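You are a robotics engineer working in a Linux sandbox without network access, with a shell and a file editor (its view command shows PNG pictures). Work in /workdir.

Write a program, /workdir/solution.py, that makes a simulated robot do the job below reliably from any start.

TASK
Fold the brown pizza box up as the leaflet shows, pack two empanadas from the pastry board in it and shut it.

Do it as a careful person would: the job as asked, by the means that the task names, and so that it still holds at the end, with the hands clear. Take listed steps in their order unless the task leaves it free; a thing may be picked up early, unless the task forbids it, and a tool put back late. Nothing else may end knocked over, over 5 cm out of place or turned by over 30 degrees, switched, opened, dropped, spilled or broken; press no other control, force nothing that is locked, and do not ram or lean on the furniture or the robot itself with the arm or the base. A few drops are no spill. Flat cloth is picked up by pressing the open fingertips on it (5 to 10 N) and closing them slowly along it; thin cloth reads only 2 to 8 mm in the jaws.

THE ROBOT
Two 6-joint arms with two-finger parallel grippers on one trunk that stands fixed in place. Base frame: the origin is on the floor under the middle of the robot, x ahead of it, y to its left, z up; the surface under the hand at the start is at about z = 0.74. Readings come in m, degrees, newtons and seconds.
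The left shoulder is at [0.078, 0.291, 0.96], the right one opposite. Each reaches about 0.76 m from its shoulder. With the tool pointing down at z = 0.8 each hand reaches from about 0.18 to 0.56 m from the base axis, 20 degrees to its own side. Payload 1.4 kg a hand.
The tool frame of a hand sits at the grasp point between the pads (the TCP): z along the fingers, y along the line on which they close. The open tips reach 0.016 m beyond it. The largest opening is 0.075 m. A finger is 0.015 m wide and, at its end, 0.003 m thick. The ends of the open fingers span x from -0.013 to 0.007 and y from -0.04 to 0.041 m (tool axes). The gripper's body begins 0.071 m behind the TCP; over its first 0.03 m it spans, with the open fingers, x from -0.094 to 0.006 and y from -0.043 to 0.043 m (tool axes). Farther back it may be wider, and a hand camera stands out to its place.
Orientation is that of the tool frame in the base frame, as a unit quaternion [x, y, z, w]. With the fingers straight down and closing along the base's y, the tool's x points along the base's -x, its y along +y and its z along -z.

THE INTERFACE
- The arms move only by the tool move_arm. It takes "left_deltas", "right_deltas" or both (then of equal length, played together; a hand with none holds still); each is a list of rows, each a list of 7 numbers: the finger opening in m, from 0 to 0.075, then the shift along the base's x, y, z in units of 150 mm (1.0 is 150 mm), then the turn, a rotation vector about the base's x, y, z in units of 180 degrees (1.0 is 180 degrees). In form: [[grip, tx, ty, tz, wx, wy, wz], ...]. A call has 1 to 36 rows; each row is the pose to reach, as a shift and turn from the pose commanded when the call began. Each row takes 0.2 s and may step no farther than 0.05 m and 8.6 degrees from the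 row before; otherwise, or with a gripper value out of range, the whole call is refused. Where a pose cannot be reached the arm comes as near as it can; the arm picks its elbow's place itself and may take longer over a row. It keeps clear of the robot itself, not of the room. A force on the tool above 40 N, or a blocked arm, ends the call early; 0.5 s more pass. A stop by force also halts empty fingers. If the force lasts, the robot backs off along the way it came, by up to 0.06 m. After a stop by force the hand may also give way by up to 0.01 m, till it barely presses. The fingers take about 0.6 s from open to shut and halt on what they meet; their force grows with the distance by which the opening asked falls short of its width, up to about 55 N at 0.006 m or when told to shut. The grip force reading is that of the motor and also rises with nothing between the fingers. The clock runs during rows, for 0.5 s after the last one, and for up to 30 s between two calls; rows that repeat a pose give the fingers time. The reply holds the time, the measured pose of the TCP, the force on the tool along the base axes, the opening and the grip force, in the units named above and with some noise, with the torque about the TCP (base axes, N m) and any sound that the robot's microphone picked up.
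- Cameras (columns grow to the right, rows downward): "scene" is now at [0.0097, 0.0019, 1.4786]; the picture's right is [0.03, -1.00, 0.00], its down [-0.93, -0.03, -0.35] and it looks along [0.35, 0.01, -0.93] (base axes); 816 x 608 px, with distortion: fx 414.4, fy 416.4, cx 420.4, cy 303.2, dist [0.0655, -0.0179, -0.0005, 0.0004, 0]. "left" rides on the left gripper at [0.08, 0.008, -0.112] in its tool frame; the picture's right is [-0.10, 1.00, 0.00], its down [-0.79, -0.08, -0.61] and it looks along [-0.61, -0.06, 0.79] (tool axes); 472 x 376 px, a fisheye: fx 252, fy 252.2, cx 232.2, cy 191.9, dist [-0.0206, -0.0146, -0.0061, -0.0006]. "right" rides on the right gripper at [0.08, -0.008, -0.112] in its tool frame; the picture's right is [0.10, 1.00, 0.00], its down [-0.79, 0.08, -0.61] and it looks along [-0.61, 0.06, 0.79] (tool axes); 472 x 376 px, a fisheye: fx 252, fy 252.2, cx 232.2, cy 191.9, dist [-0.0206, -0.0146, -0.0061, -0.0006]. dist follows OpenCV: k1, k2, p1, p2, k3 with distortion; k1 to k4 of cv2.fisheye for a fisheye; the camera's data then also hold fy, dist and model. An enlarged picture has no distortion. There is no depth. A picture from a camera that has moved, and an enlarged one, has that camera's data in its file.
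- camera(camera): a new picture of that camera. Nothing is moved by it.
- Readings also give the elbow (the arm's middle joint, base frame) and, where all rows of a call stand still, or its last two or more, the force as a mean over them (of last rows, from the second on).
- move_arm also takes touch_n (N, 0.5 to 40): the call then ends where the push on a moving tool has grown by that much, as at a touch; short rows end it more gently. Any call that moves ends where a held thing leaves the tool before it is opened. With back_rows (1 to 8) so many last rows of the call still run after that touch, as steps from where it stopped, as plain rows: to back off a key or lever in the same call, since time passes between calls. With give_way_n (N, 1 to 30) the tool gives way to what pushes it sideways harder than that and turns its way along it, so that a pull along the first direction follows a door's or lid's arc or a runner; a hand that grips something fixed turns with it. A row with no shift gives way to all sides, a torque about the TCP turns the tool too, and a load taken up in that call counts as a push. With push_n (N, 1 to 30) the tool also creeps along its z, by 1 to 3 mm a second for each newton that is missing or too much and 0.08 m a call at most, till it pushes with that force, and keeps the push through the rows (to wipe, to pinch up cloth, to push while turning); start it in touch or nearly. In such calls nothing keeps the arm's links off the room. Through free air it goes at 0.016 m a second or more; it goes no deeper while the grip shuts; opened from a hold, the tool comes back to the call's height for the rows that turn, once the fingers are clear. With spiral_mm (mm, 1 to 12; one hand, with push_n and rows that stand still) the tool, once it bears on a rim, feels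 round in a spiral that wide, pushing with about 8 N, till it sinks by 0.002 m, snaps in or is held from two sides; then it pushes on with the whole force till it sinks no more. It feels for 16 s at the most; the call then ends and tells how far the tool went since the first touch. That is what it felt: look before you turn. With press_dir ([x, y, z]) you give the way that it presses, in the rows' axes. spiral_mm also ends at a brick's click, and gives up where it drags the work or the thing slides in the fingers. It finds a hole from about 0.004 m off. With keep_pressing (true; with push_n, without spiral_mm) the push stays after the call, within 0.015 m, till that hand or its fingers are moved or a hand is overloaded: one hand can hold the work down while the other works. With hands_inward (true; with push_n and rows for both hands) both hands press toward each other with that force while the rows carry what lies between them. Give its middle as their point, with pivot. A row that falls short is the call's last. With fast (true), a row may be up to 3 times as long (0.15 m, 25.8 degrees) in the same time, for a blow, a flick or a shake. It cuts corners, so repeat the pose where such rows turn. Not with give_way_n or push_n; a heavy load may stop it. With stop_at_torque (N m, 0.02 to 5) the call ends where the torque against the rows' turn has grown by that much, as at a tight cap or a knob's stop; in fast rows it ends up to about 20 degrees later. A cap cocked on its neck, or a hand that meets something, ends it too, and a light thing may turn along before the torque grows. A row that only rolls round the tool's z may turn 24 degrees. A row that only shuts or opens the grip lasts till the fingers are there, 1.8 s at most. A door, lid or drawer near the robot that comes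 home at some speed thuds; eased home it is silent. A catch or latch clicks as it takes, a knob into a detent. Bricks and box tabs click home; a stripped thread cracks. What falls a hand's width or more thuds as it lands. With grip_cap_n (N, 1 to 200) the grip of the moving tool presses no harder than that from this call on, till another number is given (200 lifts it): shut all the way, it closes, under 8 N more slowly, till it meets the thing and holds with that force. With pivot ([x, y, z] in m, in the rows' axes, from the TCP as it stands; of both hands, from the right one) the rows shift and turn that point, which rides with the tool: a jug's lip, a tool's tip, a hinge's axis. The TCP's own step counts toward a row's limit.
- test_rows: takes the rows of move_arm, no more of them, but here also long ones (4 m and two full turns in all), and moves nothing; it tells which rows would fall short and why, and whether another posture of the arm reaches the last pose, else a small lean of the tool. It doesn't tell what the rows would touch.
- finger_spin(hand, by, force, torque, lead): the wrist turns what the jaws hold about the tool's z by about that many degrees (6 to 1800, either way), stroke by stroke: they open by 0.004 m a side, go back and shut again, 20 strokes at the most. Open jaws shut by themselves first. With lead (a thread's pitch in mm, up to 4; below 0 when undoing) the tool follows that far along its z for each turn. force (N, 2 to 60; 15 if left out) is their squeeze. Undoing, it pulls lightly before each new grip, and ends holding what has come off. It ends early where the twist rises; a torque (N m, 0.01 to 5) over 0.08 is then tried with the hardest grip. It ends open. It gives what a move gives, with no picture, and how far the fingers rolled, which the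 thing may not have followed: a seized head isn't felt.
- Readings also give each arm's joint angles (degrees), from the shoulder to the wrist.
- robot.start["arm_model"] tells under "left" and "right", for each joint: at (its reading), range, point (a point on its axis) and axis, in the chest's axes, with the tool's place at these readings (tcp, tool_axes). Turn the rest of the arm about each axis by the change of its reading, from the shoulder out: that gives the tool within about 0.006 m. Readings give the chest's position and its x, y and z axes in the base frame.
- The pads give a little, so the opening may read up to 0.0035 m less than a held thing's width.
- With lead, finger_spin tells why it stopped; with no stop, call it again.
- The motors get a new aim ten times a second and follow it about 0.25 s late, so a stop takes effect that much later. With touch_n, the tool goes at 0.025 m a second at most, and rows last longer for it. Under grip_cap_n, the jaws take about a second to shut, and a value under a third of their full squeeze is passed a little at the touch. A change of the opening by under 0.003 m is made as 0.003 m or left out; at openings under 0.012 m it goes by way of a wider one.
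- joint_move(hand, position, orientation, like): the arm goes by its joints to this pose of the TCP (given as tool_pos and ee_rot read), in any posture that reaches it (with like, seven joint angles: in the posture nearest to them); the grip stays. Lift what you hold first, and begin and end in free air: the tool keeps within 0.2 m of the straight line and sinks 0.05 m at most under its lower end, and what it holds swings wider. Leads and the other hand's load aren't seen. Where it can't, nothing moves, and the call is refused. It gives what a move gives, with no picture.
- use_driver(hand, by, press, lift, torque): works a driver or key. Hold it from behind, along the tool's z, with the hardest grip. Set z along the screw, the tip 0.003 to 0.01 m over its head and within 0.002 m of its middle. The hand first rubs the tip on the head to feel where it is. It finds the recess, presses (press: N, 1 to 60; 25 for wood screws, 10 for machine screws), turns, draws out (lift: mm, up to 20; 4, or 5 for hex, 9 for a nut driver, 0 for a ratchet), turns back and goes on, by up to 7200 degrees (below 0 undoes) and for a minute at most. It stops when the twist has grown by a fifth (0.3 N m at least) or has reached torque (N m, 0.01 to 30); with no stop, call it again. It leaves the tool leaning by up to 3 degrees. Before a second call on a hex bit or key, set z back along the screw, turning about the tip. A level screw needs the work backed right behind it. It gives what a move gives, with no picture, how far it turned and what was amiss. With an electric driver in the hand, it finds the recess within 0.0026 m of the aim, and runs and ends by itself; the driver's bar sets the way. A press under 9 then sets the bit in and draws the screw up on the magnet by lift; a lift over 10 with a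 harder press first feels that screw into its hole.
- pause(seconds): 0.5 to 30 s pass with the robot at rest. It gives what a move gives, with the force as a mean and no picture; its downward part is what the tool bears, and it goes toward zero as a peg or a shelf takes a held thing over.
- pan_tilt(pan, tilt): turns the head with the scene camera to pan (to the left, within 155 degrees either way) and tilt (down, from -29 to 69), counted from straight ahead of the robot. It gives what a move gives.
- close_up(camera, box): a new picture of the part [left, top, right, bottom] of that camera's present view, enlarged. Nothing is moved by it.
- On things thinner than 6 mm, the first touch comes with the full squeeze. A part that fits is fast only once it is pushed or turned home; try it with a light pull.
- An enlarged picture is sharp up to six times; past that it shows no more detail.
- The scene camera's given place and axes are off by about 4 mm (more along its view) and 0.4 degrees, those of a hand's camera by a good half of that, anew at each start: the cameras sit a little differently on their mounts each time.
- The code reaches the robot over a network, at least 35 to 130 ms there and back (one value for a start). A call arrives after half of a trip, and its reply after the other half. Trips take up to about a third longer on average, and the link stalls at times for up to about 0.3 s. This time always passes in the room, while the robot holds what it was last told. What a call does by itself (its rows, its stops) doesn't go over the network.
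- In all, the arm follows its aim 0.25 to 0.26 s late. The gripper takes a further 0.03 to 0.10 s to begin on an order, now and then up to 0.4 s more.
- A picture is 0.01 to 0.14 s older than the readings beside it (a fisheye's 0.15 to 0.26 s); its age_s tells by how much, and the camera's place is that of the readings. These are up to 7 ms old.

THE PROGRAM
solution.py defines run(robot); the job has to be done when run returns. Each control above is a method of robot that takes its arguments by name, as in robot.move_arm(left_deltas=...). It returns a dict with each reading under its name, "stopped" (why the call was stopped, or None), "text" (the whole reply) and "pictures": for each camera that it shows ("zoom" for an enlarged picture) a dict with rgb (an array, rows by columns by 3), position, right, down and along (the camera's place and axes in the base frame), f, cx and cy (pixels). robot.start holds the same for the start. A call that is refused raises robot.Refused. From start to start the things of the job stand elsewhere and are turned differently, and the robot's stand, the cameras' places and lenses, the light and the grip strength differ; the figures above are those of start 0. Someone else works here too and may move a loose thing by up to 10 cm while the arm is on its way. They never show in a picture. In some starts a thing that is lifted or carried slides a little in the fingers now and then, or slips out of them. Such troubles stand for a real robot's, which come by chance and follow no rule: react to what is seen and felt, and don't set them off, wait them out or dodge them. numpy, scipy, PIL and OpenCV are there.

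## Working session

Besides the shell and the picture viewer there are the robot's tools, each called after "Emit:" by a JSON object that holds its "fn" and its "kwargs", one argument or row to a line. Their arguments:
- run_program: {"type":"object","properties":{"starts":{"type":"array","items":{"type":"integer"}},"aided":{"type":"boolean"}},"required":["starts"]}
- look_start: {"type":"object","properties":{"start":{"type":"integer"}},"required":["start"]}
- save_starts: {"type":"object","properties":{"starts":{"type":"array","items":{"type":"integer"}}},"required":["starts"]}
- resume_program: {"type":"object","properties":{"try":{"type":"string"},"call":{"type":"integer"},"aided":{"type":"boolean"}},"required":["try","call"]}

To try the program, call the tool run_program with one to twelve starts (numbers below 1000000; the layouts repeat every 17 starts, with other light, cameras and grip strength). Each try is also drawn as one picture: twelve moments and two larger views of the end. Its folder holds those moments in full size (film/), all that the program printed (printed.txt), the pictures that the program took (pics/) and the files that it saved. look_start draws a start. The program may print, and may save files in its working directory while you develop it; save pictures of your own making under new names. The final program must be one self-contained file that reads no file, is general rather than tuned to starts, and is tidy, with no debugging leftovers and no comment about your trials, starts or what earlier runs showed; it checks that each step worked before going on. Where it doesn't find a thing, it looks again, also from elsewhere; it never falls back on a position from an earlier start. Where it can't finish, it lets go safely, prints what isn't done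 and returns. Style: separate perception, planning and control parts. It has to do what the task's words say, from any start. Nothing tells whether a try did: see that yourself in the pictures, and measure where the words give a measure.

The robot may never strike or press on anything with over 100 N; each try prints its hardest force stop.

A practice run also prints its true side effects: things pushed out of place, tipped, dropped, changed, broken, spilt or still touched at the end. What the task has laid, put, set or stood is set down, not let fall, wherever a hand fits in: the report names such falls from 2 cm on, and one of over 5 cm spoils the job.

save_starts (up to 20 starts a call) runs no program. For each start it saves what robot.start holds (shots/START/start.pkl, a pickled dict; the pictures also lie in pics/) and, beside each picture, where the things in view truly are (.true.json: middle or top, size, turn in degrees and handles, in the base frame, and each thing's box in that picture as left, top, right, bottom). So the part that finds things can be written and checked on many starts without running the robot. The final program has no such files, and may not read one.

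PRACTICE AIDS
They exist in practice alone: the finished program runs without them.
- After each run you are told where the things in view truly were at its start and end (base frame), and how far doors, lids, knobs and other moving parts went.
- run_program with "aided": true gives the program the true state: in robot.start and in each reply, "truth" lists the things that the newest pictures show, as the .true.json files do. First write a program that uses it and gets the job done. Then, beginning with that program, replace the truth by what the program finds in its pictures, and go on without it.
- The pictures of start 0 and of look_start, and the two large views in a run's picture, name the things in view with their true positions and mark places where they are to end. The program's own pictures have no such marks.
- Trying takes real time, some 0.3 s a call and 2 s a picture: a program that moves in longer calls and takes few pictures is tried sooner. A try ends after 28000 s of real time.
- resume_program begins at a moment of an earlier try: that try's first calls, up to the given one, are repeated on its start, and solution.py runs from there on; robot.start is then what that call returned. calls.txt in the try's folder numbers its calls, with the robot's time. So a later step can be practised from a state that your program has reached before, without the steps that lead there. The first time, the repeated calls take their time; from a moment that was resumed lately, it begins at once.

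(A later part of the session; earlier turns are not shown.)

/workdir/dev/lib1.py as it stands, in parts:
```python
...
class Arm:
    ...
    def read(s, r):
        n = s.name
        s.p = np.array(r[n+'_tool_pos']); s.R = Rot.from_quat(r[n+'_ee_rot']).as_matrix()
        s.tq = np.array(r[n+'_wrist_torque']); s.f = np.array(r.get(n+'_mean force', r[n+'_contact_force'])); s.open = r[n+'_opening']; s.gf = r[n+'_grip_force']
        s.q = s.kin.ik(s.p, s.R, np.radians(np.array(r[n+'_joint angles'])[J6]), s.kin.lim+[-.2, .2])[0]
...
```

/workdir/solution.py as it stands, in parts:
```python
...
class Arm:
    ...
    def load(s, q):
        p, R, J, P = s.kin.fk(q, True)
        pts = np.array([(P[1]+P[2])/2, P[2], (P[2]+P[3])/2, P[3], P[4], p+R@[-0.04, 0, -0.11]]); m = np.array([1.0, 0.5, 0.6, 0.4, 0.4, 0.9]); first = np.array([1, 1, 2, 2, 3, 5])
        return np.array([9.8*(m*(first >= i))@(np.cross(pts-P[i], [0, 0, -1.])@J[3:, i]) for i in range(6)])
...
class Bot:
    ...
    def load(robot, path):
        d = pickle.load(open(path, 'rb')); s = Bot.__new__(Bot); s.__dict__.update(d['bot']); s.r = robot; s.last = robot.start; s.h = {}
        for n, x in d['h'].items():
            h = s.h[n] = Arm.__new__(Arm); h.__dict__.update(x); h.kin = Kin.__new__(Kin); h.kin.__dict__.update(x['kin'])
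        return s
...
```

View /workdir/pics/s.png

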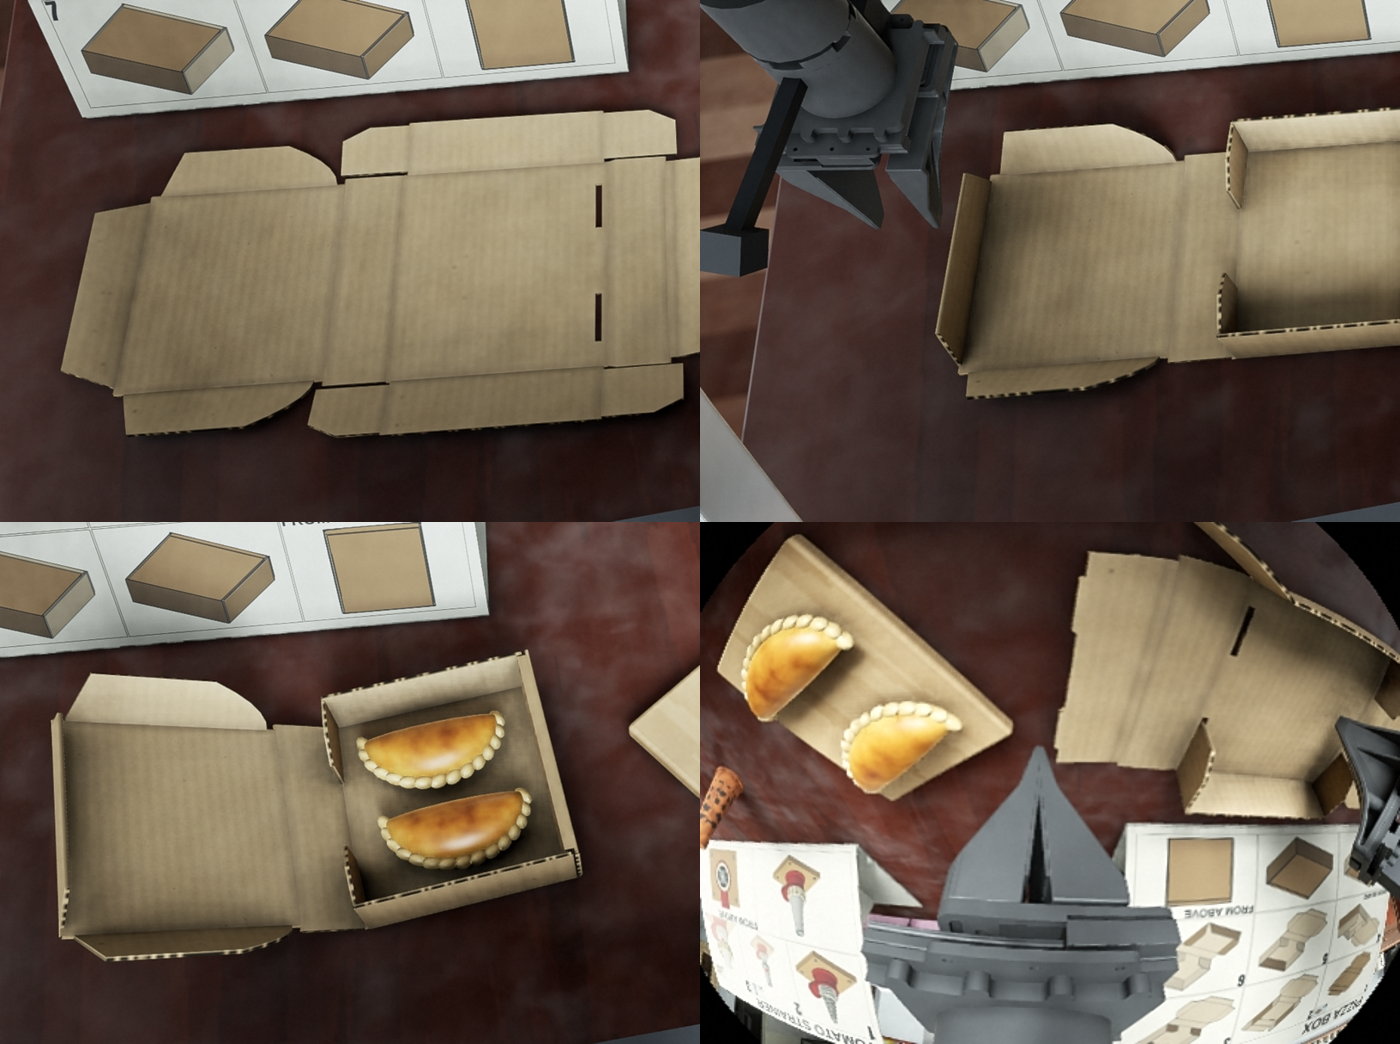

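```bash
cd /workdir; cat dev/e30.py dev/e32.py; for r in 053 054 055; do echo "== $r"; sed -n '/^def run/,$p' runs/${r}_start16/solution.py; done; echo; cat dev/e44.py; for r in 053 054 055; do head -30 runs/${r}_start16/log.txt | cut -c1-90; done; python3 - <<'E'
import json
for c in ('scene','left'):
  for t in json.load(open(f'/workdir/shots/0/pics/000_{c}.true.json'))['things']:
    if 'leaf' in t['name']: print(t)
E
```

```text
def front(b):
    W=[(c0,(c,lu,lv),Front(b,b.aim(c,lu,lv)).keys()) for c0,c,lu,lv in leans((180,),(-25,-12,0),(0,),180)]
    f=Front(b,b.aim(*station(b,('right',W),holds(b,'left',[(0,35),(0,50)],24),24,lambda w:Front(b,b.aim(*w)).at(-182,85,0,0))))
    sync(b,'right'); f.roll(); b.zoom(b.W(0,-60,20),50)
    f.go('shut',[f.over(180,9,0,4)[:2]+(-1,4)],grip_cap_n=20); b.zoom(b.W(0,-60,20),50)
    f.go('open',[f.at(-73,20,40,0,3),f.at(-73,90,40,0)],grip_cap_n=200); b.look('right'); log(b.angles()); b.save('front')
def run(robot):
    b=Bot.load(robot,'/workdir/runs/009_start16/ck_cal.pkl')
    for c,n,L,cam,nm in (((0,-123),(0,-1),44.6,180,'inner wall'),((81.5,0),(1,0),43.2,90,'right side'),((77.3,200),(1,0),34.7,90,'right lid wing'),((0,262.5),(0,1),33.8,180,'lid flap'),((-77.3,200),(-1,0),34.7,90,'left lid wing'),((-81.5,20),(-1,0),43.2,90,'left side')):
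        f=Flap(b,'left',c,n,L,b.aim(cam,0,0)); f.part=nm; f.first(tmax=30 if nm=='inner wall' else 26)
    transit(b,'left',b.at((0,330,150),b.aim(130))); sync(b,P=(0,100,20)); b.save('six')
def run(robot):
    b=Bot.load(robot,'/workdir/runs/037_start16/ck_six.pkl')
    side(b,1,9); side(b,-1,14); lift(b,'left'); sync(b,'left'); b.save('sides')
    for su in (1,-1): ear(b,su,1)
    for su in (1,-1): w=ear(b,su,-1); repush(b,su,w)
    b.save('ears'); front(b)
== 053
def run(robot):
    b=Bot.load(robot,'/workdir/runs/040_start16/ck_197.pkl'); s=Front(b,b.aim(180,-12,0))
    s.go('ps70',[s.over(70,22,4.5,3)]); v,z=s.go('ps88',[s.over(88,22,4.5,3)])
    g=v+64
    for N in (8,14,20,26): s.go(f'iron{N}',[s.at(v,46,g,1,3,(0,-N))])
    b.save('ironed'); b.hzoom('right',b.W(0,-70,40),110)
    s.go('ease',[s.at(v,50,g,1,3,(0,-3))]); s.go('wide',[s.at(v,50,50,1,4,(0,-3))])
    for ps,g,T,r in ((105,50,5,31),(122,46,5,31),(140,36,5,33),(160,26,4,35)): s.go(f'ps{ps}',[s.over(ps,g,T,3,r)])
    b.save('rolled'); b.hzoom('right',b.W(0,-70,10),110)
    s.go('shut',[s.at(-68,9,16,1,3,(0,-4)),s.at(-73,9,10,0,8,(0,-6),cmd=-1)],grip_cap_n=20)
    s.go('drag',[s.at(-73,9,10,0,4,(0,-18),cmd=-1)]); b.hzoom('right',b.W(0,-70,10),110); b.save('pinched')
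    s.go('open',[s.at(-73,9,20,0,4)]); s.go('open',[s.at(-73,9,34,0,4)]);  b.hzoom('right',b.W(0,-70,10),110); b.save('open')
== 054
def run(robot):
    b=Bot.load(robot,'/workdir/runs/053_start16/ck_210.pkl'); s=Front(b,b.aim(180,-12,0))
    for cap in (20,30,45):
        s.go(f'shut{cap}',[s.at(-73,14,14,0,3,(0,1),cmd=-1),s.at(-73,14,10,0,5,(0,1),cmd=-1)],grip_cap_n=cap)
        if b.h['right'].open<0.0105: break
    b.hzoom('right',b.W(0,-70,10),110); b.save('pinched')
    s.go('open',[s.at(-73,14,20,0,4)]); s.go('open',[s.at(-73,14,34,0,4)]);  b.hzoom('right',b.W(0,-70,10),110); b.save('open')
== 055
def run(robot):
    b=Bot.load(robot,'/workdir/runs/054_start16/ck_open.pkl'); s=Front(b,b.aim(180,-12,0))
    s.go('up',[s.at(-73,27,24,0,4)])
    s.go('shut',[s.at(-73,27,10,0,8,cmd=-1)],grip_cap_n=12)
    for N in (12,20,26,32): s.go(f'drag{N}',[s.at(-73,14,10,0,4,(0,-N),cmd=-1)])
    s.go('open',[s.at(-73,10,30,0,5)],grip_cap_n=200); b.save('open')
    s.go('up',[s.at(-73,62,30,0,5),s.at(-71,60,0,0,5)]); b.settle('right',n=1)
    for N in (4,10,16,22): s.go(f'top{N}',[s.at(-71,47,0,0,4,(0,-N))],0)
    s.go('off',[s.at(-71,70,0,0,5)],0); b.hzoom('right',b.W(0,-70,10),110)

def run(robot):
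    b=Bot.load(robot,'/workdir/runs/054_start16/ck_open.pkl'); s=Front(b,b.aim(180,-12,0))
    s.go('up',[s.at(-73,27,24,0,4)])
    s.go('shut',[s.at(-73,27,10,0,8,cmd=-1)],grip_cap_n=12)
    for N in (12,20,26,32): s.go(f'drag{N}',[s.at(-73,14,10,0,4,(0,-N),cmd=-1)])
    s.go('open',[s.at(-73,10,30,0,5)],grip_cap_n=200); b.save('open')
    s.go('up',[s.at(-73,62,30,0,5),s.at(-71,60,0,0,5)]); b.settle('right',n=1)
    for N in (4,10,16,22): s.go(f'top{N}',[s.at(-71,47,0,0,4,(0,-N))],0)
    s.go('off',[s.at(-71,70,0,0,5)],0); b.hzoom('right',b.W(0,-70,10),110)
198 ps70 -50,52 F1.1,-1.5 o22/0 =91 55 27 82 84 98 101
199 ps88 -51,48 F1.0,-3.9 o22/0 =91 59 31 83 84 99 101
200 iron8 -52,49 F0.4,-9.0 o12/0 =89 64 28 84 84 96 96
201 iron14 -52,47 F0.1,-14.2 o12/0 =90 68 25 85 85 97 97
202 iron20 -52,44 F-0.3,-19.3 o12/0 =89 74 24 86 86 96 96
203 iron26 -55,36 F-1.0,-23.2 o12/0 =88 98 29 90 90 90 90
CHECKPOINT ironed call 203
205 ease -59,50 F0.5,-3.4 o12/0 =78 80 18 88 86 89 88
206 wide -50,49 F-0.1,-2.8 o50/0 =80 81 20 88 86 89 88
207 ps105 -50,35 F-1.2,-3.3 o50/0 =82 87 30 90 90 89 89
208 ps122 -52,31 F-1.7,-4.5 o47/0 =83 82 42 90 90 89 89
209 ps140 -60,15 F-2.7,-1.9 o36/0 =88 98 52 90 90 90 90
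210 ps160 -60,14 F-2.8,-2.1 o26/2 =88 98 59 90 90 90 90
CHECKPOINT rolled call 210
212 shut -60,12 F0.4,-7.1 o21/16 =89 94 64 90 90 90 90
213 drag -61,9 F0.8,-18.2 o21/16 =89 94 65 90 90 90 90
CHECKPOINT pinched call 214
215 open -60,12 F-0.1,-1.0 o21/9 =88 94 66 90 90 90 90
216 open -52,11 F-0.2,-0.6 o34/1 =88 94 56 90 90 90 90
CHECKPOINT open call 217
211 shut20 -61,16 F-0.6,0.6 o20/16 =89 90 70 90 89 90 90
212 shut30 -65,16 F-0.5,0.4 o15/25 =90 74 94 90 88 90 90
213 shut45 -71,16 F-0.2,0.2 o8/41 =90 70 110 90 88 90 90
CHECKPOINT pinched call 214
215 open -63,16 F-0.5,-0.5 o20/0 =90 70 108 90 88 90 90
216 open -55,17 F-0.6,-0.5 o34/0 =90 70 108 90 88 90 90
CHECKPOINT open call 217
218 up -65,25 F-0.2,0.3 o23/0 =89.7 69.8 108.1 90 88 90 -1
219 shut -70,28 F-0.3,-0.4 o9/22 =90.0 68.9 111.1 90 88 90 -1
220 drag12 -72,22 F1.1,-15.3 o9/23 =90.0 69.7 110.3 90 88 90 -1
TEXT heard: click, click
221 drag20 -73,18 F0.8,-22.0 o9/25 =89.7 80.2 100.3 90 89 90 -1
222 drag26 -75,12 F0.5,-26.3 o9/24 =89.7 80.2 100.3 90 89 90 -1
223 drag32 -75,11 F0.4,-31.8 o9/24 =89.7 80.2 100.2 90 89 90 -1
224 open -64,3 F-0.1,1.4 o30/0 =89.4 80.0 98.9 90 89 90 -1
CHECKPOINT open call 224
225 up -75,52 F-0.3,2.2 o0/41 =89.4 80.0 98.9 90 89 90 -1
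227 top4 -73,47 F0.2,-4.0 o0/41 =89.5 80.0 98.9 90 89 90 -1
228 top10 -73,44 F-0.1,-9.2 o0/41 =89.5 81.3 98.1 90 89 90 -1
229 top16 -72,41 F-0.4,-14.1 o0/41 =89.2 87.6 92.4 90 89 90 -1
230 top22 -63,1 F-4.3,-6.4 o0/41 =89.3 87.8 91.3 90 89 90 -1
231 off -65,75 F-0.5,-1.0 o0/41 =89.3 87.8 91.3 90 89 90 -1
```

```bash
cd /workdir; cut -c1-120 runs/037*/log.txt | grep -v sync; cut -c1-130 runs/039*/log.txt | head -62; cut -c1-90 runs/040*/log.txt | head -12; grep -l leaflet shots/*/pics/*.true.json | head -3; python3 - <<'E'
import json,glob
f=[f for f in glob.glob('/workdir/shots/*/pics/*.true.json') if 'leaflet' in open(f).read()]
for x in f[:2]: print([t for t in json.load(open(x))['things'] if 'leaf' in t['name']])
print([t for t in json.load(open('/workdir/shots/16/pics/000_scene.true.json'))['things'] if t['name'] in('empanada','brown pizza box left side')])
E
```

```text
30 down A-25,-2.6 B49,-5.1 o74/0 =0 bx0
31 shut A-23,0.9 B49,-0.7 o71/7 =0 bx2
32  50 t29 g65 A-26,0.8 B26,27.8 o58/8 =28 bx1
33 rel A-23,7.7 B52,20.9 o75/0 =8 bx-1
42 down A-31,-2.1 B43,-7.3 o74/0 =0 bx0
43 shut A-18,0.5 B42,-0.3 o60/5 =3 bx2
44  40 t26 g57 A-19,-1.8 B-12,0.9 o7/0 =7 bx2
45 rel A-13,7.4 B62,19.5 o75/0 =7 bx2
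54 down A-37,-3.8 B37,-8.5 o74/0 =0 bx0
55 shut A-31,0.7 B33,-0.5 o64/9 =3 bx1
56  50 t24 g58 A-36,-2.0 B-0,12.1 o38/0 =5 bx1
57 rel A-23,9.8 B51,21.7 o75/0 =5 bx1
64 down A-31,-0.0 B43,-1.9 o74/0 =0 bx0
65 shut A-30,1.3 B39,0.2 o69/10 =2 bx1
66  50 t22 g63 A-35,1.6 B20,22.7 o59/9 =46 bx1
67 rel A-33,7.4 B41,17.2 o75/0 =18 bx-1
75 down A-20,-3.3 B55,-3.4 o74/0 =0 bx0
76 shut A-22,-3.5 B44,-2.4 o66/9 =1 bx1
77  50 t24 g60 A-36,0.7 B15,22.0 o55/9 =46 bx1
78 rel A-28,9.5 B47,20.0 o75/0 =18 bx2
84 down A-15,-2.7 B59,-3.6 o74/0 =0 bx0
85 shut A-12,-2.3 B53,-1.1 o65/6 =3 bx3
86  43 t26 g61 A-24,1.3 B16,19.3 o43/0 =14 bx1
87 rel A-19,8.3 B56,20.0 o75/0 =14 bx2
CHECKPOINT six call 91
choose 24 ((10, 90, 0, 0), (-20, -15, 270, -20, -25)) 46
98 down 41,2 F-5.5,-1.0 =8 bx0,0,-6
99 up34 40,14 F-7.0,0.1 =25 bx0,0,-6
100 up58 33,24 F-5.7,1.2 =38 bx0,0,-6
101 up70 28,30 F-4.6,1.2 =50 bx0,0,-6
102  57>83 T3.9 13,38 F-4.2,-0.5 =72 bx0,0,-6
103  78>104 T4.2 -5,40 F-3.9,-3.1 =96 bx0,0,-6
104  102>128 T4.3 -20,31 F-3.2,-3.8 =124 bx0,0,-6
105 flat -26,27 F-3.0,-5.6 =135 bx0,0,-6
107 N8 -26,25 F-1.6,-10.6 =138 bx0,0,-6
108 N11 -28,24 F-2.5,-13.0 =140 bx0,0,-6
109 N14 -30,22 F-3.4,-15.4 =143 bx0,0,-6
110 N17 -31,20 F-4.4,-17.6 =145 bx0,0,-6
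111 N20 -33,19 F-5.2,-20.1 =147 bx0,0,-6
112 leave 20,82 F-0.4,-0.9 =85 bx0,0,-6
choose 22 ((40, 90, 0, 15), (20, -40, 230, 0, -25)) 106
121 down 43,2 F-6.1,-2.3 =14 bx1,0,-6
122 up34 40,11 F-5.9,3.1 =27 bx1,0,-6
123 up58 33,22 F-4.3,2.7 =46 bx1,0,-6
124 up70 29,26 F-4.0,2.4 =53 bx1,0,-6
125  55>81 T3.9 13,34 F-4.8,-1.6 =77 bx1,0,-6
126  78>104 T4.0 -6,35 F-4.3,-2.4 =102 bx1,0,-6
127  105>131 T4.0 -18,27 F-3.2,-1.9 =131 bx1,0,-6
128 flat -21,24 F-3.8,-4.8 =138 bx1,0,-6
130 N8 -22,21 F-3.2,-12.0 =143 bx1,0,-6
131 N11 -23,20 F-3.8,-13.9 =145 bx1,0,-6
132 N14 -24,19 F-4.2,-15.6 =148 bx2,0,-6
133 N17 -25,17 F-4.6,-16.5 =152 bx2,0,-6
134 leave 13,79 F0.4,0.1 =87 bx2,0,-6
136 sync [390. 150. 740.] -6.0 IW=8.2 LBE=-29.9 LFE=-29.8 LLW=18.1 LS=87.2 RBE=-11.2 RFE=-11.2 RS=84.9 WT=3.0 |[0 0 1]-6,0
CHECKPOINT sides call 136
choose 34 ((270, 0, 0), (0, -95, 180, -20, -25)) 26
144 right back ear l tip[27.3 75.5 11.9] goal[36 77 11] F[ 1.3 -1.5 -1. ] o0/39 IW=8.2 LBE=-29.9 LFE=-29.8 LS=87.2 RBE=86.0 RFE=-1
145 right back ear l tip[69.  24.3 13.1] goal[68 30 11] F[ 0.7  1.  -0. ] o0/39 IW=8.2 LBE=-29.9 LFE=-29.8 LS=87.2 RBE=166.9 RFE=-
IW=8.2 LBE=-29.9 LFE=-29.8 LS=87.2 RBE=87.4 RFE=-11.2 RLW=5.1 RS=68.3 WT=3.0 |[0 0 2]-6,0
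choose 18 ((270, 0, 0), (0, -95, 230, 0, -25)) 5
154 left back ear l tip[-31.7  80.1  11.4] goal[-37  78  11] F[-0.6 -1.8  0.1] o0/39 IW=8.2 LBE=89.5 LFE=-29.8 LLW=18.0 LS=85.5 RB
155 left back ear l tip[-73.7  29.6  11.9] goal[-68  30  11] F[-0.4  0.  -0.4] o0/39 IW=8.2 LBE=170.9 LFE=-29.8 LLW=18.0 LS=80.8 R
IW=8.2 LBE=87.7 LFE=-29.8 LLW=18.0 LS=80.8 RBE=87.4 RFE=-11.2 RS=68.3 WT=3.0 |[0 1 2]-6,0
choose 39 ((125, -10, -12), (0, 95, 135, 0, 25)) 57
165 right front ear r tip[ 33.6 -75.7  11.2] goal[ 36 -78  11] F[0.4 1.  0.1] o0/42 IW=8.2 LBE=87.6 LFE=-29.8 LS=80.8 RBE=87.4 RFE
166 right front ear r tip[ 71.4 -28.6  14.8] goal[ 68 -30  11] F[ 0.7 -0.2 -0.3] o0/42 IW=8.2 LBE=87.6 LLW=18.0 LS=80.8 RBE=87.4 R
IW=8.2 LBE=87.6 LLW=18.0 LS=80.8 RBE=87.4 RFE=87.9 RLW=5.1 RS=75.2 WT=3.0 |[0 1 1]-6,0
168 push r tip[ 84.3 -36.7  33.4] goal[ 83 -35  32] F[-3.   0.8 -0.6] o0/42 IW=8.2 LBE=87.6 LLW=18.0 LS=80.8 RBE=87.4 RFE=87.9 RLW
IW=8.2 LBE=87.6 LLW=18.0 LS=80.8 RBE=87.4 RFE=87.9 RLW=5.1 RS=85.4 WT=3.0 |[0 1 1]-6,0
choose 32 ((125, 22, -12), (0, 95, 135, 0, 10)) 70
178 left front ear r tip[-36.3 -75.4   9. ] goal[-37 -78  11] F[-0.2 -1.1  1.5] o0/42 IW=8.2 LBE=87.6 LFE=-29.8 LS=80.8 RBE=87.4 R
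179 left front ear r tip[-72.8 -29.3   9.8] goal[-68 -30  11] F[-0.3 -1.4  1. ] o0/42 IW=8.2 LBE=87.6 LFE=-29.8 LS=80.8 RBE=87.4 R
IW=8.2 LBE=87.6 LFE=-29.8 LS=80.8 RBE=87.4 RFE=87.9 RLW=5.1 RS=85.4 WT=3.0 |[-1  1  1]-7,0
181 push r tip[-102.3  -38.7   38.6] goal[-83 -35  32] F[ 5.6  1.2 -1.5] o0/42 IW=8.2 LBE=87.6 LFE=-29.6 LLW=18.0 LS=92.4 RBE=87.4
IW=8.2 LBE=87.6 LFE=-29.6 LLW=18.0 LS=87.5 RBE=87.4 RLW=5.1 RS=85.4 WT=3.0 |[0 1 1]-6,0
CHECKPOINT ears call 182
choose 19 ((180, -12, 0), (0, 50, 135, -20, 25)) 9
189 sync [389. 151. 740.] -6.0 IW=8.2 LBE=87.6 LFE=-29.6 LS=87.4 RBE=87.4 RFE=87.9 RS=85.4 WT=3.0 |[0 0 1]-6,0
CHECKPOINT prefront call 189
191 down -169,0 F4.9,0.2 o0/42 =-0 3 8 87 85 -30 88
192 in -160,30 F3.6,1.5 o0/42 =9 12 19 87 85 -30 88
193 up -141,56 F2.7,1.1 o0/43 =27 16 24 87 85 -30 88
194 up -84,76 F1.9,0.0 o0/42 =75 14 21 86 85 -39 88
195 ps20 -71,76 F3.1,0.3 o0/43 =85 15 20 83 85 -43 89
196 ps45 -57,70 F3.2,-1.9 o25/0 =86 33 27 82 85 -43 89
197 ps70 -44,60 F1.5,-3.5 o50/0 =85 55 28 83 85 -43 89
choose 36 ((135, 22, -12), (0, 95, 135, 0, 10)) 74
178 left front ear r tip[-48.7 -90.1   6. ] goal[-37 -78  11] F[ 2.   3.1 -1.4] o0/42 IW=6
179 left front ear r tip[-58.5 -33.    9.5] goal[-68 -30  11] F[-3.2 -0.4  0.1] o0/42 IW=6
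IW=6.5 LBE=87.6 LFE=78.7 LS=84.6 RBE=87.4 RFE=87.9 RLW=5.1 RS=84.7 WT=2.4 |[-1  1  1]-7,0
181 push r tip[-107.3  -37.1   38.1] goal[-83 -35  32] F[ 6.9  0.2 -0.8] o0/42 IW=6.6 LBE=
IW=6.6 LBE=87.6 LFE=78.7 LLW=18.0 LS=87.8 RBE=87.4 RLW=5.1 RS=84.7 WT=2.4 |[0 1 1]-6,0
CHECKPOINT ears call 182
choose 19 ((180, -12, 0), (0, 50, 135, -20, 25)) 9
189 sync [390. 151. 740.] -6.0 IW=6.6 LBE=87.6 LFE=78.7 LS=87.8 RBE=87.4 RFE=87.9 RS=84.7 
CHECKPOINT prefront call 189
192 down -169,-0 F4.7,0.3 o0/42 =-0 2 7 88 85 79 88
193 in -160,31 F3.4,1.5 o0/42 =9 12 19 88 85 79 88
[{'name': 'empanada', 'centre': [0.333, -0.188, 0.769], 'size': [0.108, 0.051, 0.029], 'yaw': 117.0, 'tilt': 0, 'foot_top_z': [0.754, 0.783], 'box': [444, 285, 481, 314]}, {'name': 'empanada', 'centre': [0.41, -0.136, 0.769], 'size': [0.108, 0.051, 0.03], 'yaw': 129.0, 'tilt': 0, 'foot_top_z': [0.754, 0.784], 'box': [420, 262, 453, 292]}, {'name': 'brown pizza box left side', 'centre': [0.285, 0.163, 0.741], 'moves': 'turns', 'axis': [0.11, 0.99, 0.0], 'pivot': [0.306, 0.16, 0.741], 'now': 0.0, 'shut_open': [90.0, 0.0], 'box': [303, 335, 364, 356]}]
```

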